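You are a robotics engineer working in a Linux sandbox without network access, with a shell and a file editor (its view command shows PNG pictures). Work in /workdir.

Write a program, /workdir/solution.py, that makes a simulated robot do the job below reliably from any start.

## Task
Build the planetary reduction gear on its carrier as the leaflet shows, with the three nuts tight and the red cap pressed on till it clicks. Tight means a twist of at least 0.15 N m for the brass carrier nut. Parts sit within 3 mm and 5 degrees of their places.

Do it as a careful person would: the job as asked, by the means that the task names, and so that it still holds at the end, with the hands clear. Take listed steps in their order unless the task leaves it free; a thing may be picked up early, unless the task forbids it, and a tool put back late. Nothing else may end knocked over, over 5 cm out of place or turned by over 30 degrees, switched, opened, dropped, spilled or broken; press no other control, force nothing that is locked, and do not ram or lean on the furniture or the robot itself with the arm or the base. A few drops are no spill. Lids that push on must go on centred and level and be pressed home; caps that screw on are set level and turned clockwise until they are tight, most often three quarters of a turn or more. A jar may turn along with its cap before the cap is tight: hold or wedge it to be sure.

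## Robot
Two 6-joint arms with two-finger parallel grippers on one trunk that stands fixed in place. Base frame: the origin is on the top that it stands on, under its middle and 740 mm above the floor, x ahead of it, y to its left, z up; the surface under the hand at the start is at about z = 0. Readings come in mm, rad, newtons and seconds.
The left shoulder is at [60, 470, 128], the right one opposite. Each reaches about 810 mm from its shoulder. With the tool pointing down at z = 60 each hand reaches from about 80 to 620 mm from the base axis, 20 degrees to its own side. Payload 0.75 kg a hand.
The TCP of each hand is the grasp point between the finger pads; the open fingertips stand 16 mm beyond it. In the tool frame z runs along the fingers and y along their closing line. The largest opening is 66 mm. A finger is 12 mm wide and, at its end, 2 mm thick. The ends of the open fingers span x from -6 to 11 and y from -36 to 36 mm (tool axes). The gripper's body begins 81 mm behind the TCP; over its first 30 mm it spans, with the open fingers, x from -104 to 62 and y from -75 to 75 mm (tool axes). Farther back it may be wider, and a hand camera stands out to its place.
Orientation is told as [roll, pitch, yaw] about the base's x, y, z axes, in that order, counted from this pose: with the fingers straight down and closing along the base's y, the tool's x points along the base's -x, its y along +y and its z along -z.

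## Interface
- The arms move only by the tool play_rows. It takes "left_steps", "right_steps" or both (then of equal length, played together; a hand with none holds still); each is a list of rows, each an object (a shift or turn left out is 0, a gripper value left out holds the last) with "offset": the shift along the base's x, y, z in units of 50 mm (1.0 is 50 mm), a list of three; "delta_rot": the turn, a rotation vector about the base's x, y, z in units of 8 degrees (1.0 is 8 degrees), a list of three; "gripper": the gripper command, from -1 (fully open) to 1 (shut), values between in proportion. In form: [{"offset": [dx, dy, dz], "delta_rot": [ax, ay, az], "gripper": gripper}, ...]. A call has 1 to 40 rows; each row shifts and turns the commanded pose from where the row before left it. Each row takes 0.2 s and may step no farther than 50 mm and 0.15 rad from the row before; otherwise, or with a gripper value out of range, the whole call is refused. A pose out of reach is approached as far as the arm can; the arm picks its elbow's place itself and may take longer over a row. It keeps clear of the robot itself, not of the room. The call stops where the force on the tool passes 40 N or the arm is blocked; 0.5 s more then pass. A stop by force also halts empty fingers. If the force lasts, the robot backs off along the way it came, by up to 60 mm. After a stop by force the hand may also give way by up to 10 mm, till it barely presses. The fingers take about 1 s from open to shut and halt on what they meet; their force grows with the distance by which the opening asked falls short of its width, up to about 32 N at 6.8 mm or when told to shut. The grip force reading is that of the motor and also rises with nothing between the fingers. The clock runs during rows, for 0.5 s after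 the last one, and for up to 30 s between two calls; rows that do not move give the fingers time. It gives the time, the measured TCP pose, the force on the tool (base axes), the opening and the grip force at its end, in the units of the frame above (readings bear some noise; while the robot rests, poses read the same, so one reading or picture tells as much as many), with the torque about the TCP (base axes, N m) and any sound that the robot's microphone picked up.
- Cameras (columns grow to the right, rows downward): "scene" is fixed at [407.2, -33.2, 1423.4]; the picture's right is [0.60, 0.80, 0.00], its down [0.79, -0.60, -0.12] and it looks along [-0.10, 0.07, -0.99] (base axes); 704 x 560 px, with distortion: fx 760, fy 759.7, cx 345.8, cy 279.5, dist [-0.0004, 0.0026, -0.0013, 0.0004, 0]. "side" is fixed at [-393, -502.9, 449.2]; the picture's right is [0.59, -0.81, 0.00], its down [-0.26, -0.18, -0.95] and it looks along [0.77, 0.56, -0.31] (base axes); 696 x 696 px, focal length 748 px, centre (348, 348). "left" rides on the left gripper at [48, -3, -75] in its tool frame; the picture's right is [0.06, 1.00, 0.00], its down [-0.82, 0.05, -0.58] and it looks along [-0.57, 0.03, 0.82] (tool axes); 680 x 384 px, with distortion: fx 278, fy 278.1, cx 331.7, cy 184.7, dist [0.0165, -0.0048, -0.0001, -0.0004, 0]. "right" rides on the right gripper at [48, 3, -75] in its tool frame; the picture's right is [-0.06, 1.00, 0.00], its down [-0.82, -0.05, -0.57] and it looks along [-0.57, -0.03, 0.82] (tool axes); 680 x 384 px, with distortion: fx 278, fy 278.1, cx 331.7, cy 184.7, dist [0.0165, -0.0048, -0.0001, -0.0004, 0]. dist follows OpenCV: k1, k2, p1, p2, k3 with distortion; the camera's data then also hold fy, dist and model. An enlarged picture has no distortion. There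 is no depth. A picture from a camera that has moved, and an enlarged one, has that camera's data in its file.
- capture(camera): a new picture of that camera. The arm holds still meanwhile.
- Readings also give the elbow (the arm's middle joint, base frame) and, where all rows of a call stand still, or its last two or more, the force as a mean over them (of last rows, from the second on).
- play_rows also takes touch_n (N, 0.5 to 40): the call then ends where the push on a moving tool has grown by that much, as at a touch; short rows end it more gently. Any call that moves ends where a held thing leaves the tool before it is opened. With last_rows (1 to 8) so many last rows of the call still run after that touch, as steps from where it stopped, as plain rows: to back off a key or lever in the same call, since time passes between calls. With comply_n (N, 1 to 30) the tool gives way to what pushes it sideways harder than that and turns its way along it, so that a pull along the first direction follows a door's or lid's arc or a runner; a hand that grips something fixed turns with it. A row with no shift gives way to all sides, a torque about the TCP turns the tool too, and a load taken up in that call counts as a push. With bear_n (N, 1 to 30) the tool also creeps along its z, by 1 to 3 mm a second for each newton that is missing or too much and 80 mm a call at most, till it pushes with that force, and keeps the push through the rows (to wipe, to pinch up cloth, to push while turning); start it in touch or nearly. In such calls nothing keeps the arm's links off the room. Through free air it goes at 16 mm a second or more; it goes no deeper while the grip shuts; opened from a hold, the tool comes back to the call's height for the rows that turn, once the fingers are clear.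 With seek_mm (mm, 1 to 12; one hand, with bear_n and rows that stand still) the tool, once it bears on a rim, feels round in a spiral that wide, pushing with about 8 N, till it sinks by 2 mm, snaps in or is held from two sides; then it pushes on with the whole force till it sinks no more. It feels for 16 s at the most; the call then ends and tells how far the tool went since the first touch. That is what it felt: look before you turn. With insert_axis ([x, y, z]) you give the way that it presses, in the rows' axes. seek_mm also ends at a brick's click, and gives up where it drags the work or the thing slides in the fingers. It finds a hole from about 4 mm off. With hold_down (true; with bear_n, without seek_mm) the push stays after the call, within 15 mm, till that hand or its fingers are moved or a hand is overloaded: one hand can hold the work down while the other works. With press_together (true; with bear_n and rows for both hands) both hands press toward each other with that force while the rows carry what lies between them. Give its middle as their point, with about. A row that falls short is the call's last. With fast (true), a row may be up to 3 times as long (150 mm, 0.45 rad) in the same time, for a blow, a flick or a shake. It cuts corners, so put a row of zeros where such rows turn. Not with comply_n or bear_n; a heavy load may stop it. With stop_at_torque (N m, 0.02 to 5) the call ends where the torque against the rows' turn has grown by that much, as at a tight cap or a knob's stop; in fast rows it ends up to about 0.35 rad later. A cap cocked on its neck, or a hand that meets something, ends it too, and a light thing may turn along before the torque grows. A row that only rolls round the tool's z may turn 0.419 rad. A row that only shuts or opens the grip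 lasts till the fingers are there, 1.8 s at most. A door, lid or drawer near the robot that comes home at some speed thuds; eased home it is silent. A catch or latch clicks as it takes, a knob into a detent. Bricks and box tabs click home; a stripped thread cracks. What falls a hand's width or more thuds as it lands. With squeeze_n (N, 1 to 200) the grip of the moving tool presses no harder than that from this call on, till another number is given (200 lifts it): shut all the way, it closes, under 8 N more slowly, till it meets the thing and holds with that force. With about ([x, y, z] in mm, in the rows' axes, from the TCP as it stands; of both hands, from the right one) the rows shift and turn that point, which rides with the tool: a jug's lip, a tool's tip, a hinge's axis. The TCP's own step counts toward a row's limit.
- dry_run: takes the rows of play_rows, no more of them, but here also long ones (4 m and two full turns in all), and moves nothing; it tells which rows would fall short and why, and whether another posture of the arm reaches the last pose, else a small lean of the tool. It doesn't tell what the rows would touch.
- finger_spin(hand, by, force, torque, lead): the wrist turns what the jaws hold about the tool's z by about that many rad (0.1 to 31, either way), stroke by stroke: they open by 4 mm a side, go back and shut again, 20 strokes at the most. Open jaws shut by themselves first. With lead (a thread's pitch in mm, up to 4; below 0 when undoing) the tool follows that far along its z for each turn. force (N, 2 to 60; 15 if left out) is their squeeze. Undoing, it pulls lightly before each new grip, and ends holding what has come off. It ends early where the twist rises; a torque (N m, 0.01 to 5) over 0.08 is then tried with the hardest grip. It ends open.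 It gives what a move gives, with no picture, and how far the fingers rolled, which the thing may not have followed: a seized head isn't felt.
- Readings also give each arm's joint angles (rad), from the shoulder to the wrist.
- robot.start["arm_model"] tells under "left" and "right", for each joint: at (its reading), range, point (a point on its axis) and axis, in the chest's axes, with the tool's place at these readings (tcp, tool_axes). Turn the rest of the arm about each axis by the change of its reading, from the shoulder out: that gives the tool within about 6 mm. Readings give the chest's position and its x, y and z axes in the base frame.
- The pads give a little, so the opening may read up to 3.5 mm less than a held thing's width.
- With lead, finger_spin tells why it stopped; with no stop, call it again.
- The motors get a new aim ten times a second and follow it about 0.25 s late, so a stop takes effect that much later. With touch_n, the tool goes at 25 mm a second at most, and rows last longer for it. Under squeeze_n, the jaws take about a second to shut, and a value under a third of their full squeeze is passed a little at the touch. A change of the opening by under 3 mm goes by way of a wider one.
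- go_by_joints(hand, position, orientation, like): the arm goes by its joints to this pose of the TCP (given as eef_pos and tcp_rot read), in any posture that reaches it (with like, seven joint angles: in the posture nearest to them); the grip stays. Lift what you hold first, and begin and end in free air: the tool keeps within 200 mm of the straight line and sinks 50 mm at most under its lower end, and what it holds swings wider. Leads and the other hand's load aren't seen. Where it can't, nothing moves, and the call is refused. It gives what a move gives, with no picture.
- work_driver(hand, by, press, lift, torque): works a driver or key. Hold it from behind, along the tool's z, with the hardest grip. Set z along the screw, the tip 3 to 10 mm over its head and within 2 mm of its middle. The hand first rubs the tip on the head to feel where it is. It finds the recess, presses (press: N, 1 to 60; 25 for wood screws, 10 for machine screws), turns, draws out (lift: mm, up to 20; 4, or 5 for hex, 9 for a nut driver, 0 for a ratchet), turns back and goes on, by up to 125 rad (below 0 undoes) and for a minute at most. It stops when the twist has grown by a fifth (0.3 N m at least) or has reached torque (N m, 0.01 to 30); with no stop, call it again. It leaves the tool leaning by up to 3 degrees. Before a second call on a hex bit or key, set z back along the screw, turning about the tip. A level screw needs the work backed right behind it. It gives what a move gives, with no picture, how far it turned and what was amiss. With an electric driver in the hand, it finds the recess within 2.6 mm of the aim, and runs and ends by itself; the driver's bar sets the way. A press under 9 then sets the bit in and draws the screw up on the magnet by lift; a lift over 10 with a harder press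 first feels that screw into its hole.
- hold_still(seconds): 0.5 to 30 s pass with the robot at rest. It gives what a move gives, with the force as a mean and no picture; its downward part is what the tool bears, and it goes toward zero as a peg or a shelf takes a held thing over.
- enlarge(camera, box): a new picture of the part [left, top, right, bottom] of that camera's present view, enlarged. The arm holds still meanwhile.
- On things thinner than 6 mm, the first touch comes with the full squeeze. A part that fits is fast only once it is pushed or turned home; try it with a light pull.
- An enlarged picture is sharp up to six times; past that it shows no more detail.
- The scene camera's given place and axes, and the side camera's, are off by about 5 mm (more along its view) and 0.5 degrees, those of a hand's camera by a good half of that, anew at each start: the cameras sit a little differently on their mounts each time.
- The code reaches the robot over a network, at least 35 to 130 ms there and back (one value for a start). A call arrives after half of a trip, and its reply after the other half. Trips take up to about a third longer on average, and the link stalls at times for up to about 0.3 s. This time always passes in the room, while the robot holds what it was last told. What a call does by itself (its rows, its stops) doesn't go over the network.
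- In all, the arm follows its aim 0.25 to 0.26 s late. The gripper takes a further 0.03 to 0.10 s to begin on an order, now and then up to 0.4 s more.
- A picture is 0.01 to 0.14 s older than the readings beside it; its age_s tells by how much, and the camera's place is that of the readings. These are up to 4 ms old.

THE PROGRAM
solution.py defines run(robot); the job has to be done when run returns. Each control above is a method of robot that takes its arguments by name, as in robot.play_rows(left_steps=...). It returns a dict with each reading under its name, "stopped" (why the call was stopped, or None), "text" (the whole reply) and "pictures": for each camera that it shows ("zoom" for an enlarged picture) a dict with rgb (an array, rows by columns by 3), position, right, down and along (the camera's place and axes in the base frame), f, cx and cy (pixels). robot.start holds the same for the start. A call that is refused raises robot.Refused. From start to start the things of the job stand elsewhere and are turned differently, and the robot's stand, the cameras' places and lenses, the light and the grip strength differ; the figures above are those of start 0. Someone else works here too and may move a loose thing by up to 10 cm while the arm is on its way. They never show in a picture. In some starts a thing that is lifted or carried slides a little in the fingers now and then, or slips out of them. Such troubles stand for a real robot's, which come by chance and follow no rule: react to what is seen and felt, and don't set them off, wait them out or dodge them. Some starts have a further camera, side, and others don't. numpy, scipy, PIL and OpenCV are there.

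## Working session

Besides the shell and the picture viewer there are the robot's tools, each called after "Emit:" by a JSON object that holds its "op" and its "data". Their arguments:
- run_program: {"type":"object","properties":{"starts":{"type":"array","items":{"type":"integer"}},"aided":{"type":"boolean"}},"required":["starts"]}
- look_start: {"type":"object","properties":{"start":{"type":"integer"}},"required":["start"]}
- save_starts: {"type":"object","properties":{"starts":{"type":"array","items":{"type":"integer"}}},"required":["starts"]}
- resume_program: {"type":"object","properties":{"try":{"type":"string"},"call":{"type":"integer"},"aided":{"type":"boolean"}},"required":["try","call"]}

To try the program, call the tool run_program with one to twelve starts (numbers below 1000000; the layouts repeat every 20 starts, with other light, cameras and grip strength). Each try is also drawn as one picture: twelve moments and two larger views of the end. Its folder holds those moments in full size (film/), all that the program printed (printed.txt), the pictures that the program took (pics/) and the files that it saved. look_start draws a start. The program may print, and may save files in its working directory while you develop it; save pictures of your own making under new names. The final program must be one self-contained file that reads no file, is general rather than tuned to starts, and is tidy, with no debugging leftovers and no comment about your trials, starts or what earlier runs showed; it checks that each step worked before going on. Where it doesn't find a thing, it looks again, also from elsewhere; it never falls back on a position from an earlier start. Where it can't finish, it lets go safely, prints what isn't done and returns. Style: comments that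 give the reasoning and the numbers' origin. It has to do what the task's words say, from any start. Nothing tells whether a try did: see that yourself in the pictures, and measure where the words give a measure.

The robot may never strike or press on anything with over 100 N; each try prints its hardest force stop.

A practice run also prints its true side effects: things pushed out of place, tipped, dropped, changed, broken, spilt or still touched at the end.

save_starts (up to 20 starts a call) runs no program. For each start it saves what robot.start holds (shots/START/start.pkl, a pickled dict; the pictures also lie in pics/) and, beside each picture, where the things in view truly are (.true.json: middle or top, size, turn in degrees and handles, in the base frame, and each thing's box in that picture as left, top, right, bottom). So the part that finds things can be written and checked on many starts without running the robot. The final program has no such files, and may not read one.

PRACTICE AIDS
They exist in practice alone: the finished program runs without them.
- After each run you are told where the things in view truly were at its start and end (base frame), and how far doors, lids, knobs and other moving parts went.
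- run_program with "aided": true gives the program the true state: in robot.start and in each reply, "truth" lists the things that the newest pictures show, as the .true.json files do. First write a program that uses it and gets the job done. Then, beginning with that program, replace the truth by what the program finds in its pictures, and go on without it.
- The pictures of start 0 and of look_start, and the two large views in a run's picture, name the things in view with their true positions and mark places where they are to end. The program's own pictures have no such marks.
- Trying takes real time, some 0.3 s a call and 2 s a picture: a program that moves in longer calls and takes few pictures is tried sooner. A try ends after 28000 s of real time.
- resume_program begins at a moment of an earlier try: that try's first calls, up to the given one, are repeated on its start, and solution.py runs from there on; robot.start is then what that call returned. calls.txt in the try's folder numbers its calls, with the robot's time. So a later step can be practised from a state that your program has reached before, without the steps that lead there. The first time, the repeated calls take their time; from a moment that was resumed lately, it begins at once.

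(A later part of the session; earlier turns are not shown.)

```bash
cd /workdir; cat src/d_arm.py src/e_bench.py
```

```text
# --------------------------------------------------------------------------------------------
# An arm: its true pose from its readings, and moves that allow for its soft, sticky joints
# --------------------------------------------------------------------------------------------

DOWN = np.diag([-1.0, 1.0, -1.0])  # the tool's axes at roll = pitch = yaw = 0
TIP = np.array([3.4, 0.0, 16.0])   # the middle between the fingertips, in the tool's axes
WIDEST = 66.0
STIFFNESS = np.array([60, 200, 170, 20, 35, 10])  # N m per rad, from the joints' give under load


def grip_row(opening):
    return {'gripper': float(np.clip(1 - 2 * opening / WIDEST, -1, 1))}


def move_row(A, B, parts=1):
    """One of so many equal rows that lead from pose A to pose B."""
    return {'offset': list((B[:3, 3] - A[:3, 3]) / parts / 50),
            'delta_rot': list(turn_vector(B[:3, :3] @ A[:3, :3].T) / parts / (8 * DEG))}


class Arm:
    """Joints are counted as: heading, upper arm from upright, elbow bend, roll, pitch, spin."""

    def __init__(self, robot, side):
        self.robot, self.side = robot, side
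        start = robot.start
        model = start['arm_model'][side]
        shoulder, elbow, wrist = np.array(model['point'])[[1, 3, 5]]
        self.shoulder = shoulder + start['chest position']
        self.lengths = np.linalg.norm([elbow - shoulder, wrist - elbow, model['tcp'] - wrist], axis=1)
        crook = math.acos(unit(elbow - shoulder)[2]) - model['at'][1]  # the upper arm isn't straight
        self.limits = np.array(model['range'])[[0, 1, 3, 4, 5, 6]] + np.outer([0, crook, -crook, 0, 0, 0], [1, 1])
        # The robot keeps the hand out of this space, give or take 10 mm, as dry runs tell.
        self.shunned = Ring(pose(self.shoulder * (1, 1, 0)), 0, 117, -50, 75)
        self.heard = ''
        self.take_in(start)
        self.drawn_mount = inv(self.frames(self.q)[0]) @ camera_pose(start['pictures'][side])
        self.errors = np.zeros(15)  # six joint zeros, the give of three joints, the camera's seat
        # Command less reading, per joint (mrad): friction, friction under load, sag, a constant.
        # These are typical values; the arm learns its own as it moves. The first six numbers of
        # the doubt are for the commanded pose itself, which the robot doesn't tell.
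        self.lag = np.array([[4.7, 1, 5, 2.5, 1.5, 5.5], [0, 12, 1.5, 0, 1, 0], [0, -16, -12, -8, -4, 0], [0] * 6]) / 1000
        self.doubt = np.diag(np.r_[np.zeros(6), np.repeat([1.5, 2.5, 7, 2], 6) / 1000] ** 2)
        self.load = 0.0                    # what pulls the hand down (N); below 0 it presses
        self.held, self.hold = None, None  # the kind of part in the hand, and its pose in the tool's axes
        self.lose_aim()

    def frames(self, q):
        """The tool's pose, and each joint's axis and a point on it."""
        waist = about_z(q[0])
        upper = waist @ about_y(q[1])
        fore = upper @ about_y(q[2])
        rolled = fore @ about_z(q[3])
        tool = rolled @ about_y(q[4]) @ about_z(q[5])
        elbow = self.shoulder + self.lengths[0] * upper[:, 2]
        wrist = elbow + self.lengths[1] * fore[:, 2]
        return (pose(wrist + self.lengths[2] * tool[:, 2], tool),
                np.array([Z, waist[:, 1], waist[:, 1], fore[:, 2], rolled[:, 1], tool[:, 2]]),
                np.array([self.shoulder, self.shoulder, elbow, wrist, wrist, wrist]))

    def angles(self, T):
        """The joints, elbow up, that put the tool at T or stretch toward it."""
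        a, b, c = self.lengths
        x, y, z = T[:3, 3] - c * T[:3, 2] - self.shoulder
        out = math.hypot(x, y)
        bend = math.acos(min(1.0, max(-1.0, (out * out + z * z - a * a - b * b) / (2 * a * b))))
        upper = math.atan2(out, z) - math.atan2(b * math.sin(bend), a + b * math.cos(bend))
        W = (about_z(math.atan2(y, x)) @ about_y(upper + bend)).T @ T[:3, :3]
        return np.array([math.atan2(y, x), upper, bend, math.atan2(W[1, 2], W[0, 2]),
                         math.acos(min(1.0, max(-1.0, W[2, 2]))), math.atan2(W[2, 1], -W[2, 0])])

    def weights(self, q):
        """The arm's own weight on each joint, as a share of about the most that it gets."""
        fore = math.sin(q[1] + q[2])
        hand = fore * math.cos(q[4]) + math.cos(q[1] + q[2]) * math.sin(q[4]) * math.cos(q[3])
        return np.array([0, 0.55 * math.sin(q[1]) + 0.55 * fore + 0.15 * hand, fore + 0.3 * hand,
                         -fore * math.sin(q[4]) * math.sin(q[3]),
                         math.cos(q[1] + q[2]) * math.sin(q[4]) + fore * math.cos(q[4]) * math.cos(q[3]), 0])

    def true_angles(self, q):
        give = np.zeros(6)
        give[[1, 2, 4]] = self.errors[6:9]
        return q + self.errors[:6] + give * self.weights(q)

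    def tool(self, q=None):
        """Where the tool truly is."""
        return self.frames(self.true_angles(self.q if q is None else q))[0]

    def solve(self, T):
        """The readings at which the tool is truly at T."""
        true = q = self.angles(T)
        for _ in range(3):
            q = q + true - self.true_angles(q)
        return q

    def slack(self, q):
        """How far (rad) q keeps from the joints' ends, from a straight elbow or wrist, and from
        poking the elbow out to the side, where a wall may be."""
        outward = np.sign(self.shoulder[1]) * math.sin(q[0]) * math.sin(q[1])
        return min((q - self.limits[:, 0]).min(), (self.limits[:, 1] - q).min(), q[2] - 0.35, q[4] - 0.2,
                   2.0 - abs(q[3]), 2 * (0.25 - outward))

    def near_base(self, point):
        return math.hypot(*(point - self.shoulder)[:2]) < 240

    def strain(self, T):
        """A cost that grows as the arm nears the end of its reach, where it is soft and inexact, or its own base."""
        q = self.solve(T)
        slack = self.slack(q)
        if self.near_base(T[:3, 3]):
            room = self.shunned.distance(apply(self.frames(q)[0], hand_points(WIDEST))).min()
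            slack = min(slack, (room + 10) / 50)
        return np.inf if slack < 0.02 else 1.5 * math.exp(-slack / 0.2)

    @property
    def mount(self):
        return nudged(self.drawn_mount, self.errors[9:])

    @property
    def has_it(self):
        """Whether the fingers are shut on something as wide as what they took; the pads give by 3.5 mm."""
        return self.held is not None and -6 < self.width - self.held.span(self.hold) < 4

    def take_in(self, reply):
        self.reply = reply
        R = Rotation.from_euler('xyz', reply[self.side + '_tcp_rot']).as_matrix() @ DOWN
        self.q = self.angles(pose(reply[self.side + '_eef_pos'], R))
        self.width = reply[self.side + '_grip_width']
        self.heard += str(reply.get('heard', ''))

    def rates(self, q):
        """How the tool moves, in its own axes, with each joint."""
        T, axes, points = self.frames(q)
        return np.vstack([(np.cross(axes, T[:3, 3] - points) @ T[:3, :3]).T, (axes @ T[:3, :3]).T])

    def causes(self, q, lean):
        weights = self.weights(q)
        return np.array([lean, lean * np.abs(weights), weights, np.ones(6)])

    def command(self, q, lean):
        aim = q + (self.lag * self.causes(q, lean)).sum(0)
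        if self.load:
            T, axes, points = self.frames(q)
            aim += self.load * np.cross(axes, T[:3, 3] - points)[:, 2] / 1000 / STIFFNESS
        return aim

    def learn(self, slid):
        """A Kalman step from the joints that slid to rest in free air."""
        T = self.frames(self.aim)[0]
        joints = np.linalg.inv(self.rates(self.aim))
        joints[:, :3] = joints[:, :3] @ T[:3, :3].T
        H = np.hstack([-joints] + [np.diag(row) for row in self.causes(self.q, self.lean)])[slid]
        # The motors' aim wanders by some mrad in the tool's turn, far less in its place.
        noise = (joints * np.repeat([0.3, 0.0035], 3) ** 2) @ joints.T + 0.0012 ** 2 * np.eye(6)
        noise, surprise = noise[np.ix_(slid, slid)], (self.aim - self.command(self.q, self.lean))[slid]
        self.unsure(0.15, 0.0005)
        excess = surprise @ np.linalg.solve(H @ self.doubt @ H.T + noise, surprise) / 40
        if excess > 1:  # something was touched, or the command has jumped: that isn't friction
            self.unsure(3 * math.sqrt(excess), 0.01 * math.sqrt(excess))
            DEV.note('  surprise', excess, surprise * 1000)  #dev
        gain = self.doubt @ H.T @ np.linalg.inv(H @ self.doubt @ H.T + noise)
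        change = gain @ surprise
        self.doubt -= gain @ H @ self.doubt
        self.lag += change[6:].reshape(4, 6)
        self.aim = self.angles(pose(T[:3, 3] + change[:3], T[:3, :3] @ turn(change[3:6])))

    def unsure(self, shift, angle):
        self.doubt[:6, :6] += np.diag(np.repeat([shift, angle], 3) ** 2)

    def bear(self, load):
        self.unsure(0.4 * abs(load - self.load), 0)
        self.load = load

    def lose_aim(self):
        """The robot has set its command by itself, to about where the arm is."""
        self.lean = np.zeros(6)
        self.aim = self.command(self.q, self.lean)
        self.unsure(8, 0.02)

    def play(self, rows, **options):
        try:
            self.take_in(self.robot.play_rows(**{self.side + '_steps': rows}, **options))
        except self.robot.Refused as refusal:
            raise Setback(f'a move was refused: {refusal}') from refusal
        if self.reply['stopped']:
            self.lose_aim()
            raise Setback(self.reply['stopped'])
        if 'out of reach' in self.reply['text']:
            self.lose_aim()
            self.unsure(15, 0.05)
            raise Shortfall(f'the {self.side} arm fell short')

    def send(self, aims, opening=None, **options):
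        """Plays joint commands as rows."""
        poses, rows = [self.frames(aim)[0] for aim in (self.aim, *aims)], []
        for A, B in zip(poses, poses[1:]):
            step = step_between(A, B)
            parts = int(max(np.linalg.norm(step[:3]) / 49, np.linalg.norm(step[3:]) / 0.148)) + 1
            rows += [move_row(A, B, parts)] * parts
        if opening is not None:
            rows[0] = dict(rows[0], **grip_row(opening))
        for first in range(0, len(rows), 40):
            self.play(rows[first:first + 40], **options)
        self.aim = aims[-1]

    def would_follow(self, path):
        """Asks the robot whether it would go through these joint readings."""
        poses = [self.frames(aim)[0] for aim in (self.aim, *(self.command(q, np.zeros(6)) for q in path))]
        rows = [dict(move_row(A, B), **grip_row(WIDEST)) for A, B in zip(poses, poses[1:])]
        try:
            return 'fall short' not in self.robot.dry_run(**{self.side + '_steps': rows})['text']
        except self.robot.Refused:
            return False

    def leg(self, start, end, straight, speed):
        """Joint readings, one a row, that ease from start to end; speed is in mm a row."""
        A, B = self.tool(start), self.tool(end)
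        step = step_between(A, B)
        turned = max(np.linalg.norm(step[3:]), np.abs(end - start).max())
        rows = max(np.linalg.norm(step[:3]) / speed, turned / min(0.135, speed / 200))
        pace = np.minimum(np.arange(1, int(rows) + 4), 3.0)
        pace = np.minimum(pace, pace[::-1] - 0.5)
        shares = np.cumsum(pace) / pace.sum()
        if straight:
            return [self.solve(nudged(A, share * step)) for share in shares[:-1]] + [end]
        return [start + share * (end - start) for share in shares]

    def follow(self, path, free=True, opening=None):
        """Leads each joint by its friction in the way that it has to go. free: nothing is touched."""
        aims, last, run = [], self.q, np.zeros(6)
        for q in path:
            step = q - last
            lean = np.where(np.abs(step) > 1e-5, np.sign(step), self.lean)
            run = np.where(lean == self.lean, run, 0) + np.abs(step)
            self.lean, last = lean, q
            aims.append(self.command(q, lean))
        self.send(aims + aims[-1:], opening)
        if free:
            self.learn(run > 0.008)

    def move(self, T, speed=30.0, straight=True, **options):
        self.follow(self.leg(self.q, self.solve(T), straight, speed), **options)

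    def miss(self, T):
        return self.tool()[:3, 3] - T[:3, 3]

    def settle(self, T, tolerance, tries=3):
        """Brings the tool to T within the tolerance (mm). Joints stick in small corrections, so
        each new try takes a run-up from above and from one side."""
        self.move(T, 8)
        run_up = self.solve(moved(T, 6 * Z + 4 * unit(np.cross(Z, T[:3, 3] - self.shoulder))))
        for _ in range(tries):
            DEV.note('  settle', self.miss(T))  #dev
            if np.linalg.norm(self.miss(T) * (1, 1, 0.4)) < tolerance:
                return
            self.follow(self.leg(self.q, run_up, True, 8)[1:] + self.leg(run_up, self.solve(T), True, 8))
        DEV.note('  settle', self.miss(T), 'gave up')  #dev
        if np.linalg.norm(self.miss(T) * (1, 1, 0.5)) > 3.5:
            raise Setback('the hand did not get to its place')

    def relax(self):
        """Takes away any push that the hand has on what it touches."""
        self.bear(0)
        self.follow([self.q], free=False)

    def grip(self, opening):
        self.send([self.aim], opening)

    def roll(self, angle, opening, **options):
        """Sets the fingers, then turns the last joint alone, as fast as it may go."""
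        count = int(abs(angle) / 0.41) + 1
        row = {'delta_rot': list(self.frames(self.aim)[0][:3, 2] * angle / count / (8 * DEG))}
        self.play([grip_row(opening)] + [row] * count, **options)
        self.aim = self.aim + (0, 0, 0, 0, 0, angle)
        self.lean[5] = np.sign(angle)

    def twist(self, angle, **options):
        """Turns the tool slowly about the middle of its pads, where they bear evenly."""
        T = self.frames(self.aim)[0] @ pose(TIP)
        angles = np.linspace(0, angle, int(angle / 0.1) + 2)
        self.send([self.angles(T @ pose(R=about_z(a)) @ pose(-TIP)) for a in (*angles[1:], angle, angle)], **options)


# --------------------------------------------------------------------------------------------
# Room to move: the hand is a cloud of points, everything else is made of rings and boxes
# --------------------------------------------------------------------------------------------

def lattice(xs, ys, zs):
    return np.array([(x, y, z) for x in xs for y in ys for z in zs], float)


def finger_points(opening, heights):
    """Points round both fingers at these heights over their tips. They taper to 10 x 1.5 mm."""
    one = np.vstack([lattice(np.linspace(-1.7 - 0.352 * s, 8.4 + 0.189 * s, 3 if s < 20 else 4),
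                             opening / 2 + np.array([0.096 * s, 1.5 + 0.479 * min(s, 55)]), [16 - s]) for s in heights])
    return np.array([one, one * (1, -1, 1)])


# The fingers' rail, the camera, the bracket opposite it and the wrist, each with some mm to spare
BODY = np.vstack([lattice((-34, 0, 30), np.linspace(-82, 82, 9), (-66,)),
                  lattice((40, 54, 68), (-18, 0, 18), (-66, -95)),
                  lattice((-64,), (-36, -12, 12, 36), (-98,)), lattice((-88, -110), (-36, -12, 12, 36), (-104,)),
                  lattice((-126,), (-36, 0, 36), (-135,)), lattice((-45, 45), (-45, 0, 45), (-140, -200))])


@functools.lru_cache(64)
def hand_points(opening):
    return np.vstack([*finger_points(opening, (0, 3, 7, 12, 18, 25, 33, 43, 55, 68)), BODY])


class Ring:
    def __init__(self, T, inner, outer, z0, z1):
        self.back, self.size = inv(T), (inner, outer, z0, z1)
        self.middle, self.span = apply(T, (0, 0, (z0 + z1) / 2)), math.hypot(outer, (z1 - z0) / 2)
        self.top = T[2, 3] + z1

    def distance(self, points):
        P, (inner, outer, z0, z1) = apply(self.back, points), self.size
        r = np.hypot(P[..., 0], P[..., 1])
        side = np.maximum(r - outer, inner - r) if inner else r - outer
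        end = np.maximum(P[..., 2] - z1, z0 - P[..., 2])
        return np.where((side > 0) & (end > 0), np.hypot(side, end), np.maximum(side, end))


class Box:
    def __init__(self, T, low, high):
        self.back, self.low, self.high = inv(T), np.array(low, float), np.array(high, float)
        self.middle, self.span = apply(T, (self.low + self.high) / 2), np.linalg.norm(self.high - self.low) / 2

    def distance(self, points):
        P = apply(self.back, points)
        return np.maximum(P - self.high, self.low - P).max(-1)


def gaps(solids, points):
    """How near each cloud of points comes to each solid: [solid, cloud]."""
    flat = points.reshape(-1, 3)
    low, high = flat.min(0) - 30, flat.max(0) + 30
    near = [s for s in solids if (s.middle + s.span > low).all() and (s.middle - s.span < high).all()]
    return np.array([s.distance(points).min(-1) for s in near] + [np.full(points.shape[:-2], 30.0)])


class Part:
    def __init__(self, kind, T, seat=None):
        self.kind, self.T, self.seat = kind, T, seat  # seat is None while it is loose

    @property
    def middle(self):
        return apply(self.T, self.kind.middle)

    def solids(self):
        return [Ring(self.T, *size) for size in self.kind.rings]


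class Bench:
    """What stands where. The carrier is fixed to the kit's board, so its pose places the rest."""
    BOARD = np.array([(-85.0, -369.5), (213.0, 369.0)])  # opposite corners in the carrier's axes
    LABEL = np.array([(-81.0, 206.0), (-62.0, 355.0)])   # the same for the label that is stuck on it
    LEAN = pose(R=about_y(29 * DEG))                     # of the leaflet on its prop

    def __init__(self, arms):
        self.arms, self.active, self.carrier = arms, arms[0], None
        self.parts, self.sockets, self.pegs = [], [], []
        # The middle of the leaflet's foot in the carrier's axes, and its width: till it is found, all the room behind the board.
        self.leaflet, self.leaflet_width = pose((self.BOARD[1, 0] + 12) * X), 640
        self.lost = []     # kinds of parts that have gone, and from where
        self.spurned = []  # poses of the tool in which something failed
        self.misses = []   # parts that seemed to be there when the fingers shut on nothing

    @property
    def ground(self):
        """The carrier's axes, down on the table."""
        return self.carrier @ pose(-DISC_TOP * Z)

    @property
    def fitter(self):
        """The arm that is nearer to the carrier."""
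        return min(self.arms, key=lambda arm: np.linalg.norm(arm.shoulder - self.carrier[:3, 3]))

    def past_edge(self, point, corners=BOARD):
        """How far (mm) a point lies outside the board."""
        p = apply(inv(self.ground), point)[:2]
        return np.r_[corners[0] - p, p - corners[1]].max()

    def over_carrier(self, point, margin=0):
        return np.linalg.norm((point - self.carrier[:3, 3])[:2]) < 66 + margin

    def within(self, point):
        """Whether a part could lie here: round the board, but not behind the leaflet."""
        x, y, _ = apply(inv(self.ground @ self.leaflet), point)
        return self.past_edge(point) < 200 and not (x > 10 and abs(y) < self.leaflet_width / 2 - 10)

    def levels(self, point, margin):
        """The heights of the surfaces within this margin of a point."""
        outside = self.past_edge(point)
        board = outside < margin and not self.over_carrier(point, -margin)
        found = [0.0] * int(outside > -margin) + [BOARD_TOP] * int(board)
        if self.over_carrier(point, margin):
            rings = self.posts() + [ring for part in self.seated() for ring in part.solids()]
            tops = [ring.top for ring in rings if ring.distance(np.r_[point[:2], ring.top]) < margin]
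            for top in sorted(tops + [DISC_TOP]):
                found += [top] * int(not found or top > found[-1] + 3)
        return found

    def enter(self, kind, T, seat=None):
        part = Part(kind, T, seat)
        (self.sockets if kind is SOCKET else self.parts).append(part)
        return part

    def seated(self, *kinds):
        return [part for part in self.parts if part.seat and (part.kind in kinds or not kinds)]

    def missing(self):
        return [kind for kind, count in KIT.items() if sum(p.kind is kind for p in self.parts + self.sockets) < count]

    @contextlib.contextmanager
    def trying(self, G):
        """After a setback, later plans shy away from this pose of the tool."""
        try:
            yield
        except Setback:
            self.spurned.append(G)
            raise

    def is_mirage(self, part):
        """Whether the fingers have twice shut on nothing where it seems to be."""
        return sum(miss.kind is part.kind and np.linalg.norm(miss.middle - part.middle) < 8 for miss in self.misses) > 1

    def posts(self):
        """The carrier's shaft, and its three posts with their studs."""
        return [Ring(self.carrier, 0, 7, 0, 48.4)] + [Ring(self.carrier @ pose(stud), 0, radius, 0, top)
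                                                     for stud in STUDS for radius, top in ((7.5, 19.6), (4, 42.4))]

    def furniture(self):
        """The table, the board and the carrier; the leaflet; the wall; the table's ends, where other things stand."""
        ground, half, end = self.ground, self.leaflet_width / 2 + 2, self.BOARD[1, 1] + 165
        return [Box(np.eye(4), (-500, -1500, -50), (1500, 1500, 0)),
                Box(ground, (*self.BOARD[0], 0), (*self.BOARD[1], BOARD_TOP)),
                Box(ground, (-60, -60, 0), (60, 60, 21.5)), Box(ground, (-69, -42, 0), (69, 42, 19)),
                Box(ground, (-42, -69, 0), (42, 69, 19)), Ring(self.carrier, 0, 65.8, -20, 0), *self.posts(),
                Box(ground @ self.leaflet @ self.LEAN, (0, -half, 0), (100, half, 305)), Box(ground, (420, -1500, 0), (1000, 1500, 1000)),
                Box(ground, (-300, end, 0), (420, 1500, 140)), Box(ground, (-300, -1500, 0), (420, -end, 140))]

    def solids(self, arm=None, without=None):
        """All that is in the way, but for one part; given an arm, also the other arm's hand."""
        found = [Ring(np.eye(4), 0, 55, 0, 130), Ring(np.eye(4), 0, 25, 0, 500)]  # the pole between the arms
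        for other in self.arms:
            base = pose(other.shoulder * (1, 1, 0))
            found += [Ring(base, 0, 106, 0, 8), Ring(base, 0, 70, 0, 150), Ring(base, 0, 60, 150, 430)]
            if arm not in (None, other):
                found.append(Ring(other.tool(), 0, 130, -300, 20))
        for part in self.parts + self.sockets:
            if part is not without:
                found += part.solids()
        return found + self.pegs + (self.furniture() if self.carrier is not None else [])

    def route(self, arm, goal, opening):
        """Joint readings that rise, cross as low as is safe, and come down to the goal."""
        points = hand_points(max(opening or 0, arm.width))
        if arm.held:
            points = np.vstack([points, apply(arm.hold, arm.held.points)])
        berth = Ring(pose(arm.shoulder * (1, 1, 0)), 0, 130, 0, 85)  # well outside what the robot shuns
        solids, last, routes = self.solids(arm) + [berth], arm.solve(goal), []
        for height in (58, 78, 100, 125, 160, 210):  # no loose part stands higher than 48 mm
            ends = []
            for T, q in ((arm.tool(), arm.q), (goal, last)):
                rise = height - apply(T, points)[:, 2].min()
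                if rise > 1:
                    T = moved(T, rise * Z)
                    for _ in range(30):  # the arm reaches less far higher up
                        if arm.solve(T)[2] < 0.38:
                            T = moved(T, 4 * unit((arm.shoulder - T[:3, 3]) * (1, 1, 0)))
                    q = arm.solve(T)
                ends.append(q)
            across = np.array([apply(arm.tool(ends[0] + share * (ends[1] - ends[0])), points) for share in np.linspace(0, 1, 25)])
            routes.append((min(gaps(solids, across).min(), across[..., 2].min() - 45), ends))
            if routes[-1][0] > 8:
                break
        room, ends = max(routes, key=lambda route: route[0])
        if room < 8: DEV.note('tight route', room)  #dev
        legs = ((arm.q, ends[0], True, 22), (ends[0], ends[1], False, 32 if arm.held else 46), (ends[1], last, True, 20))
        return [q for leg in legs if np.abs(leg[0] - leg[1]).max() > 1e-4 for q in arm.leg(*leg)] or [last]

    def permits(self, arm, goal, *onward):
        """Whether the robot lets the arm go to a goal, and on from there, with 5 mm to spare."""
        if not arm.near_base(goal[:3, 3]):
            return True
        inward = 5 * unit((arm.shoulder - goal[:3, 3]) * (1, 1, 0))
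        path = self.route(arm, moved(goal, inward), WIDEST)[::-4][::-1]
        return arm.would_follow(path + [arm.solve(moved(T, inward)) for T in onward])

    def travel(self, arm, goal, opening=None):
        """Only one arm at a time works over the board."""
        for other in self.arms:
            if other is not arm:
                self.park(other)
        self.active = arm
        try:
            arm.follow(self.route(arm, goal, opening), opening=opening)
        except Shortfall:  # it has gone round its base, and ended somewhat off
            arm.follow(self.route(arm, goal, opening), opening=opening)

    def park(self, arm):
        side = np.sign(arm.shoulder[1])
        goal = pose((320, 410 * side, 230), about_z(-0.25 * side) @ DOWN)
        if np.linalg.norm(arm.miss(goal)) > 40:
            self.active = arm
            arm.follow(self.route(arm, goal, None))
```

```bash
cd /workdir; cat src/f_look.py src/h_plan.py
```

```text
# --------------------------------------------------------------------------------------------
# Looking with a hand's camera, and learning from the fingers and the carrier where it truly is
# --------------------------------------------------------------------------------------------

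def look(arm, centre, size):
    """The hand camera's picture, enlarged round centre so that it is size (mm) high."""
    T = arm.tool() @ arm.mount
    lens = arm.robot.start['pictures'][arm.side]
    frame = np.array(lens['rgb'].shape[1::-1], float)
    P = apply(inv(T), centre)
    half = frame / 2 * np.clip(lens['f'] * size * np.linalg.norm(P) / P[2] ** 2 / frame[1], 1 / 6, 0.99)
    middle = np.clip(np.array([lens['cx'], lens['cy']]) + lens['f'] * P[:2] / P[2], half, frame - half)
    reply = arm.robot.enlarge(camera=arm.side, box=[float(v) for v in (*(middle - half), *(middle + half))])
    view = View(next(iter(reply['pictures'].values())), T)
    mask_fingers(view, arm.mount, arm.width)
    DEV.view(view, arm)  #dev
    return view


def mask_fingers(view, mount, opening):
    root = lattice((-25, 24), (opening / 2 + 14, opening / 2 + 130), (-40, -52))
    for points in (*finger_points(opening, (0, 55, 75)), root, root * (1, -1, 1)):
        view.ignore(view.silhouette(apply(inv(mount), points), int(view.f / 200) + 2))


def sighting_pose(arm, target, distance, R):
    """The tool's pose in which the camera has target this far off, 18 degrees from the tool's z:
    the fingertips begin at 27."""
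    return pose(target - R @ (arm.mount[:3, 3] + distance * about_y(-18 * DEG) @ Z), R)


def vantage(bench, arm, target, distance, yaws):
    """A clear pose from which the camera looks down on target; None if there is none."""
    across = np.cross(unit((target - arm.shoulder) * (1, 1, 0)), Z)
    solids, points, choices = bench.solids(), hand_points(WIDEST), []
    for yaw in yaws:
        for lean in np.arange(-5, 6) * 0.15:
            T = sighting_pose(arm, target, distance, turn(lean * across) @ about_z(yaw) @ DOWN)
            slant = math.acos(unit((T @ arm.mount)[:3, 3] - target)[2])
            cost = arm.strain(T) + 3 * abs(slant - 0.3) + 0.2 * abs(arm.solve(T)[5] - arm.q[5])
            if np.isfinite(cost) and gaps(solids, apply(T, points)).min() > 15:
                choices.append((cost, T))
    return next((T for _, T in sorted(choices, key=lambda choice: choice[0]) if bench.permits(arm, T)), None)


def shifted(view, T, pixels):
    return moved(T, np.r_[pixels * T[2, 3] / view.f, 0])


def find_fingers(arm):
    """Their tips' edges, as a Fit of the tool's pose."""
    shape = Shape()
    for side in (-1, 1):
        y = arm.width / 2 - 0.12
        outer, near, far = np.array([(8.4, y + 1.49, 16), (8.34, y, 16), (-1.68, y, 16)]) * (1, side, 1)
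        shape.line(outer, near, 3).line(near, far, 14)
        shape.line(outer, outer + 25 * np.array([0.189, 0.479 * side, -1]), 30)
        shape.line(far, far + 25 * np.array([-0.352, 0.096 * side, -1]), 30)
    view = look(arm, apply(arm.tool(), TIP), 0.56 * arm.width + 22)
    view.blind[:] = 0
    T = inv(arm.mount)
    _, shift = view.slide(shape, T, view.f * 0.07, 1 + int(view.f / 500))
    return view.fit(shape, shifted(view, T, shift), spread(4, 0.01), 6)


def find_carrier(view, guess, reach):
    tries, loose = [], spread(10, 0.1)
    yaws, heights = ((0, -0.06, 0.06, -0.12, 0.12), (0, -15, 15)) if reach > 20 else ((0,), (0,))
    for yaw in yaws:
        for height in heights:
            T = inv(view.T) @ guess @ pose(height * Z, about_z(yaw))
            score, shift = view.slide(CARRIER, T, reach * view.f / T[2, 3], 3, 160)
            tries.append((score, shifted(view, T, shift)))
    tries.sort(key=lambda found: -found[0])
    best = max((view.fit(CARRIER, T, loose, 8) for _, T in tries[:4]), key=lambda fit: fit.score)
    return view.fit(CARRIER, best.T, loose, 3)


def calibrate(arms, sightings, carrier):
    """Least squares over both arms' errors and the carrier's pose, which is level at a known height.

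    A sighting is (arm, its joints, a Fit of the carrier), or (arm, None, a Fit of its fingers).
    """
    prior = np.r_[[0.05] * 6, [0.002] * 3, [2.5] * 3, [0.005] * 3]  # how large the errors may be
    for round_ in range(6):
        level = pose((*carrier[:2, 3], DISC_TOP), about_z(heading(carrier[:, 0])))
        x = np.r_[arms[0].errors, arms[1].errors, step_between(level, carrier)]
        A = np.diag(1 / np.r_[prior, prior, 100, 100, 0.1, 0.0003, 0.0003, 0.3] ** 2)
        b = -A @ x
        for arm, q, fit in sightings:
            H, first = np.zeros((6, 36)), 15 * arms.index(arm)
            seen = arm.mount @ fit.T
            H[:, first + 9:first + 15] = carried(fit.T)
            noise = fit.covariance + spread(0.1, 0.0003)
            if q is None:
                miss = step_between(np.eye(4), seen)
            else:
                joints = carried(seen) @ arm.rates(arm.true_angles(q))
                H[:, first:first + 6] = joints
                H[:, first + 6:first + 9] = (joints * arm.weights(q))[:, [1, 2, 4]]
                H[:, 30:] = -np.eye(6)
                noise = noise + spread(0.15, 0.001, seen)
                miss = step_between(carrier, arm.tool(q) @ seen)
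            weight = np.linalg.inv(noise)
            if round_ > 2:  # a sighting that disagrees with the rest counts for less
                weight /= 1 + miss @ weight @ miss / 30
            A += H.T @ weight @ H
            b -= H.T @ weight @ miss
        change = np.linalg.solve(A, b)
        arms[0].errors, arms[1].errors = x[:15] + change[:15], x[15:30] + change[15:30]
        carrier = nudged(carrier, change[30:])
    return carrier


# Views of the carrier that differ enough to tell the joints' errors apart:
# distance, and the tool's yaw, pitch and roll from facing it. The right arm has to lean to see it.
STANCES = {'left': [(330, 0, -0.12, 0), (220, -1.2, 0.1, 0), (260, -2.2, -0.1, 0), (280, -0.3, -0.15, -0.45),
                    (300, 0, -0.35, 0), (280, 0.3, -0.15, 0.45), (230, 1.2, 0.1, 0), (200, 0, 0, 0)],
           'right': [(360, 0, -0.25, 0), (400, -0.5, -0.6, 0.2), (330, -0.8, -0.3, 0.4), (280, 0, -0.35, 0),
                     (420, 0.3, -0.6, 0), (330, 0.8, -0.3, -0.4), (230, 0, -0.3, 0)]}


def get_bearings(bench):
    """Finds the carrier and takes out the errors of some degrees in the arms' readings."""
    sightings = []
    carrier = pose((280, 100, DISC_TOP))
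    for arm in bench.arms[::-1]:
        side = np.sign(arm.shoulder[1])
        for pitch in (0.5, 0.2, 0.7):  # other backgrounds, should the fingers not stand out
            arm.move(pose((320, 410 * side, 250), about_z(-0.4 * side) @ about_y(pitch) @ DOWN), 45, False)
            for opening in (20, WIDEST):
                arm.grip(opening)
                fit = find_fingers(arm)
                DEV.note('fingers', arm.side, fit.score)  #dev
                if fit.score > 0.45:
                    sightings.append((arm, None, fit))
                    calibrate(bench.arms, sightings, carrier)
            if sum(seer is arm for seer, _, _ in sightings) >= 2:
                break

    def sight(arm, guess, stance, reach):
        distance, yaw, pitch, roll = stance
        R = about_z(heading(guess[:3, 3] - arm.shoulder) + yaw) @ turn(roll * X) @ about_y(pitch) @ DOWN
        T = sighting_pose(arm, guess[:3, 3], distance, R)
        if not np.isfinite(arm.strain(T)):
            return False
        arm.move(T, 45, False)
        view = look(arm, guess[:3, 3], 150 + 2 * reach)
        fit = find_carrier(view, guess, reach)
        DEV.note('carrier', arm.side, fit.score, step_between(guess, view.T @ fit.T) * (1, 1, 1, 57, 57, 57))  #dev
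        if fit.score > 0.35:
            sightings.append((arm, arm.q.copy(), fit))
            bench.carrier = calibrate(bench.arms, sightings, guess)
        return fit.score > 0.35

    left = bench.arms[0]
    places = [moved(carrier, (x, y, 0)) for y in (0, 130, -130, 260) for x in (0, 120)]
    if not any(sight(left, place, STANCES['left'][0], 80) for place in places):
        raise Trouble('the carrier was not found')
    for arm, other in (bench.arms, bench.arms[::-1]):
        bench.park(other)
        seen = int(arm is left)
        for stance in STANCES[arm.side][seen:]:
            seen += sight(arm, bench.carrier, stance, 15 if seen else 70)
        if seen < 3:
            raise Trouble(f'the {arm.side} camera could not make out the carrier')
    DEV.note('errors', *(arm.errors[:6] / DEG for arm in bench.arms), bench.carrier[:3, 3], heading(bench.carrier[:, 0]) / DEG)  #dev


# --------------------------------------------------------------------------------------------
# Planning: which hand takes a part and how, and whether it has to be set down on the way
# --------------------------------------------------------------------------------------------

class Seat:
    """A part's place on the carrier, and the heights above it at which the part may catch.

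    guide: the kind that it slides over, which has some play of its own.
    floor: how high over the disc the fingertips stop; a flat ring slides the rest by itself."""

    def __init__(self, kind, at, height, catches, guide=None, floor=0.7):
        self.kind, self.at, self.height, self.catches = kind, np.array(at, float), height, catches
        self.guide, self.floor = guide, DISC_TOP + floor

    def phase(self, bench):
        """The turn that the part must have on the carrier; None if any will do."""
        def meshed(gear):
            T = inv(bench.carrier) @ gear.T
            if gear.kind is SUN:  # a tooth of one faces a gap of the other
                line = heading(self.at)
                return line + np.pi + np.pi / 16 - (heading(T[:, 0]) - line) * 20 / 16
            line = heading(T[:, 3])
            return line + np.pi / 52 + (heading(T[:, 0]) - line - np.pi) * 16 / 52

        if self.kind in (PLANET, ANNULUS):
            phases = np.array([meshed(gear) for gear in bench.seated(SUN if self.kind is PLANET else PLANET)])
            return float(np.angle(np.exp(1j * self.kind.turns * phases).sum())) / self.kind.turns
        return 0.0 if self.kind is COVER else None

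    def poses(self, bench):
        at, phase = self.at, self.phase(bench)
        for guide in bench.seated(self.guide) if self.guide else []:
            offset = (apply(inv(bench.carrier), guide.middle) - self.at) * (1, 1, 0)
            if np.linalg.norm(offset) < 3:
                at = self.at + 0.7 * offset  # it is measured to a third of its play
        count = 72 if phase is None else self.kind.turns
        return [bench.carrier @ pose(at + self.height * Z, about_z((phase or 0) + 2 * np.pi * k / count)) for k in range(count)]


THREAD_START = 36.0  # the height at which a nut that is put on its stud comes to rest
LEAFLET = [*(Seat(PIN, at, -10, (10,)) for at in PINS),
           Seat(THRUST, (0, 0, 0), 0.5, (48,), floor=6),  # the pins and studs crowd the fingers
           *(Seat(WASHER, at, 0.5, (25.5,), PIN) for at in PINS),
           *(Seat(CAGE, at, 3.5, (22.5,), PIN) for at in PINS),
           Seat(SUN, (0, 0, 0), 3.5, (45,)),
           *(Seat(PLANET, at, 3.5, (22.5, 16), CAGE) for at in PINS),
           Seat(ANNULUS, (0, 0, 0), 0.5, (19,)),
           Seat(COVER, (0, 0, 0), 19.8, (22.4, 17.7, 6)),
           *(Seat(NUT, at, THREAD_START, (6.4,)) for at in STUDS),
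           Seat(CAP, (0, 0, 0), 40, (8,))]


def cheapest(options, dear, allowed=lambda *option: True):
    """The least total and its option. Each option begins with a first part of its cost; the rest
    is dear to work out, so that is done only while the option can still win."""
    queue = [(option[0], k, False) for k, option in enumerate(options) if np.isfinite(option[0])]
    heapq.heapify(queue)
    while queue and np.isfinite(queue[0][0]):
        cost, k, complete = heapq.heappop(queue)
        if not complete:
            heapq.heappush(queue, (cost + dear(*options[k][1:]), k, True))
        elif allowed(*options[k][1:]):
            return cost, options[k][1:]
    return np.inf, None


def effort(bench, arm, G):
    """A cost for a stretched arm, a tilted tool, and a pose like one that has failed."""
    cost = arm.strain(G) + math.acos(min(-G[2, 2], 1.0)) ** 2
    for step in (step_between(G, failed) for failed in bench.spurned):
        cost += 3 * math.exp(-step[:3] @ step[:3] / 40 ** 2 - step[3:] @ step[3:] / 0.5 ** 2)
    return cost


def crowding(solids, G, opening):
    """A cost for what stands close to the hand. Fingertips may just brush the surface below."""
    room = gaps(solids, apply(G, hand_points(opening)))
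    return np.inf if room.min() < -1.4 else float(2 * np.exp(-room / 2.5).sum())


def upward(G):
    """The steepest way off a part that keeps it midway between the fingers."""
    return unit(Z - G[2, 1] * G[:3, 1])


def raised(G, height):
    """G moved upward till the open hand is above this height."""
    return moved(G, max(height - apply(G, hand_points(WIDEST))[:, 2].min(), 0) * Z)


def lookout(bench, part, G):
    """Where the hand stands for a last look at a part that it is to take at G."""
    clear = DISC_TOP + 54 if bench.over_carrier(G[:3, 3], 25) else 54
    return raised(G @ pose(-15 * Z), max(clear, apply(part.T, part.kind.points)[:, 2].max() + 20))


def slant_of(hold):
    """The angle (rad) between the fingers and a part in them: 0 if they come from its top."""
    return np.pi / 2 if abs(hold[1, 2]) > 0.7 else math.atan2(hold[0, 2], -hold[2, 2])


@functools.cache
def grips(kind, steep):
    """Poses of the tool in a part's axes. If the part lies, its y has to be level."""
    if not steep:
        spins_ = (0, np.pi)
    elif kind in (PLANET, NUT):  # on two pairs of teeth, or on two flats
        spins_ = (np.arange(kind.turns) + 0.5 * (kind is PLANET)) * 2 * np.pi / kind.turns
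    else:
        spins_ = np.arange(24) * 15 * DEG
    found = []
    for slant in np.arange(-20, 20) * 9 * DEG:
        across = abs(math.sin(slant))  # a slanted fingertip hangs one corner lower
        # A nut is held on the axis that the wrist turns about, the annulus by its rim.
        point = TIP * Z if kind is NUT and not slant else TIP - 1.5 * across * Z - 61 * Y * (kind is ANNULUS)
        for R in (about_z(spin) @ about_y(slant) @ DOWN for spin in spins_):
            found.append(pose((kind.hold_height + 3 * across) * Z - R @ point, R))
    for R in (np.array([way * Y, way * Z, X]).T for way in (-1, 1) if not steep):  # by its two ends
        found.append(pose(kind.middle + (kind.radius - 1.5) * X - R @ TIP, R))
    return np.array(found)


def grasps(part):
    """Poses of the tool on a part, no more than 56 degrees from upright, and the holds that they give."""
    kind, T = part.kind, part.T
    steep = bool(abs(T[2, 2]) > 0.6)
    if not (kind.turns and steep):
        T = pose(T[:3, 3], about_z(heading(T[:, 2])) @ about_y(math.acos(np.clip(T[2, 2], -1, 1))))
    ends = [T] + [T @ pose(kind.height * Z, DOWN)] * int(kind.reversible and T[2, 2] < 0.6)
    found = [(G, inv(G) @ end) for end in ends for G in end @ grips(kind, steep) if G[2, 2] < -0.55]
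    # A small, tall part can be taken at a greater slant than it is fitted with, and be set down first.
    most = np.inf if T[2, 2] < 0.6 else 1.0 if kind.radius < 30 and kind.height > 10 else kind.slant + 0.01
    return [(G, hold) for G, hold in found if abs(slant_of(hold)) < most]


def best_grasp(bench, parts, arms, bias, onward=lambda arm, hold: 0):
    """The cost, and (part, arm, tool's pose, hold, opening). bias and onward add to the cost."""
    solids, options = {part: bench.solids(without=part) for part in parts}, []
    for part in parts:
        for G, hold in grasps(part):
            for arm in arms if np.isfinite(bias(G, hold)) else []:
                cost, width = effort(bench, arm, G) + bias(G, hold), part.kind.span(hold)
                options += [(cost, part, arm, G, hold, width + 14), (cost + 0.7, part, arm, G, hold, width + 8)]

    def dear(part, arm, G, hold, opening):
        cost = crowding(solids[part], G, opening) + 0.3 * arm.strain(lookout(bench, part, G))
        return cost + onward(arm, hold) if np.isfinite(cost) else cost

    return cheapest(options, dear, lambda part, arm, G, *_: bench.permits(arm, lookout(bench, part, G), G))


def clear_spots(bench, arm, kind):
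    """Some flat, free places that this arm reaches, and the arm that fits the parts too; with a cost."""
    def reach(other, point):
        return other.strain(pose(point + 30 * Z, about_z(heading(point - other.shoulder)) @ DOWN))

    solids, spots = bench.solids(), []
    radius = max(kind.radius + 10, 36)
    probe = np.vstack([circle(r, 6) for r in np.arange(radius, 0, -12)])
    for point in bench.carrier[:3, 3] * (1, 1, 0) + lattice(np.arange(-200, 181, 20), np.arange(-220, 241, 20), (0,)):
        levels = bench.levels(point, kind.radius + 12)
        # The hand has to turn clear of the pole and of the arms' bases.
        if len(levels) == 1 and np.linalg.norm(point) > 150 and not any(other.near_base(point) for other in bench.arms):
            point = point + levels[0] * Z
            spots.append((reach(arm, point) + reach(bench.fitter, point), point))
    chosen = []
    for cost, point in sorted(spots, key=lambda spot: spot[0]):
        if np.isfinite(cost) and len(chosen) < 6 and all(np.linalg.norm(point - other) > 55 for _, other in chosen) \
                and not bench.over_carrier(point, 60) and gaps(solids, point + probe).min() > 4:
            chosen.append((reach(bench.fitter, point), point))
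    return chosen


def placing(kind, T, hold, floor):
    """The tool's pose that has a part at T, and how far above it the fingertips have to stay."""
    G = T @ inv(hold)
    return G, max(floor - apply(G, finger_points(kind.span(hold), (0,)))[..., 2].min(), 0)


def best_put(bench, arm, seat, hold, spots, fit=True):
    """The cost, and (the part's next pose, the height of the surface there; None in its seat)."""
    kind, solids, options = seat.kind, bench.solids(), []
    slant = slant_of(hold)

    def distant(other):  # the longer the arm's stretch, the less exact it is, above all under load
        return (9 if kind.turns else 3) * (np.linalg.norm(bench.carrier[:3, 3] - other.shoulder) / 600) ** 2

    def offer(cost, T, level):
        G, lift = placing(kind, T, hold, seat.floor if level is None else level + 0.5)
        if kind is NUT and level is None:  # the wrist needs room for the first turn
            cost += 0.5 * (arm.solve(G)[5] + 2.2) ** 2 * (arm.solve(G)[5] > -2.2)
        options.append((cost + effort(bench, arm, G), T, level, moved(G, lift * Z)))

    if fit and abs(slant) < kind.slant + 0.1:
        for T in seat.poses(bench):
            offer(distant(arm) + 4 * slant ** 2, T, None)
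    for quarters in range(-2, 3):  # upright, or part of the way there
        pitch = slant - quarters * np.pi / 2
        if abs(pitch) < 1.0 and (quarters == 0 or kind.radius < 12):
            for yaw in np.arange(12) * 30 * DEG:
                R = about_z(yaw) @ about_y(pitch) @ DOWN @ hold[:3, :3]
                R = align(R[:, 2], unit(R[:, 2] * ((1, 1, 0) if quarters % 2 else Z))) @ R
                base = -(R @ kind.middle) * (1, 1, 0) - (kind.points @ R[2]).min() * Z
                for cost, spot in spots:
                    offer(2.5 + cost + distant(bench.fitter) + 5 * abs(quarters), pose(spot + base, R), spot[2])

    def dear(T, level, G):
        cost = crowding(solids, G, kind.span(hold) + 6) + 0.3 * arm.strain(raised(G, 54 if level is not None else DISC_TOP + 54))
        if T[2, 2] < 0.6 and np.isfinite(cost):  # it must be possible to turn it further from there
            limit = math.acos(max(T[2, 2], -1)) - 0.5
            further = best_grasp(bench, [Part(kind, T)], bench.arms, lambda _, new: 0 if abs(slant_of(new)) < limit else np.inf)
            cost += min(max(further[0] - 1, 0), 9)
        return cost

    cost, best = cheapest(options, dear)
    return cost, best and best[:2]


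def plan(bench, seat):
    """The grasp that brings one of the loose parts to the seat most easily."""
    spots = {arm: clear_spots(bench, arm, seat.kind) for arm in bench.arms}
    known = {}

    def quarters(_, hold):  # the least that the rest can cost
        return 5 * math.ceil((abs(slant_of(hold)) - 1.0) / (np.pi / 2))

    def onward(arm, hold):
        key = arm, round(slant_of(hold), 2), seat.kind.span(hold)
        if key not in known:
            known[key] = best_put(bench, arm, seat, hold, spots[arm])[0] - quarters(None, hold)
        return known[key]

    parts = [part for part in bench.parts if part.kind is seat.kind and not part.seat]
    cost, grasp = best_grasp(bench, parts, bench.arms, quarters, onward)
    if grasp is None:
        raise Trouble(f'no hand can get at the {seat.kind.name}' if parts else f'no {seat.kind.name} is to be found')
    DEV.note('plan', seat.kind.name, cost, grasp[0].middle, grasp[1].side)  #dev
    return grasp[:4]
```

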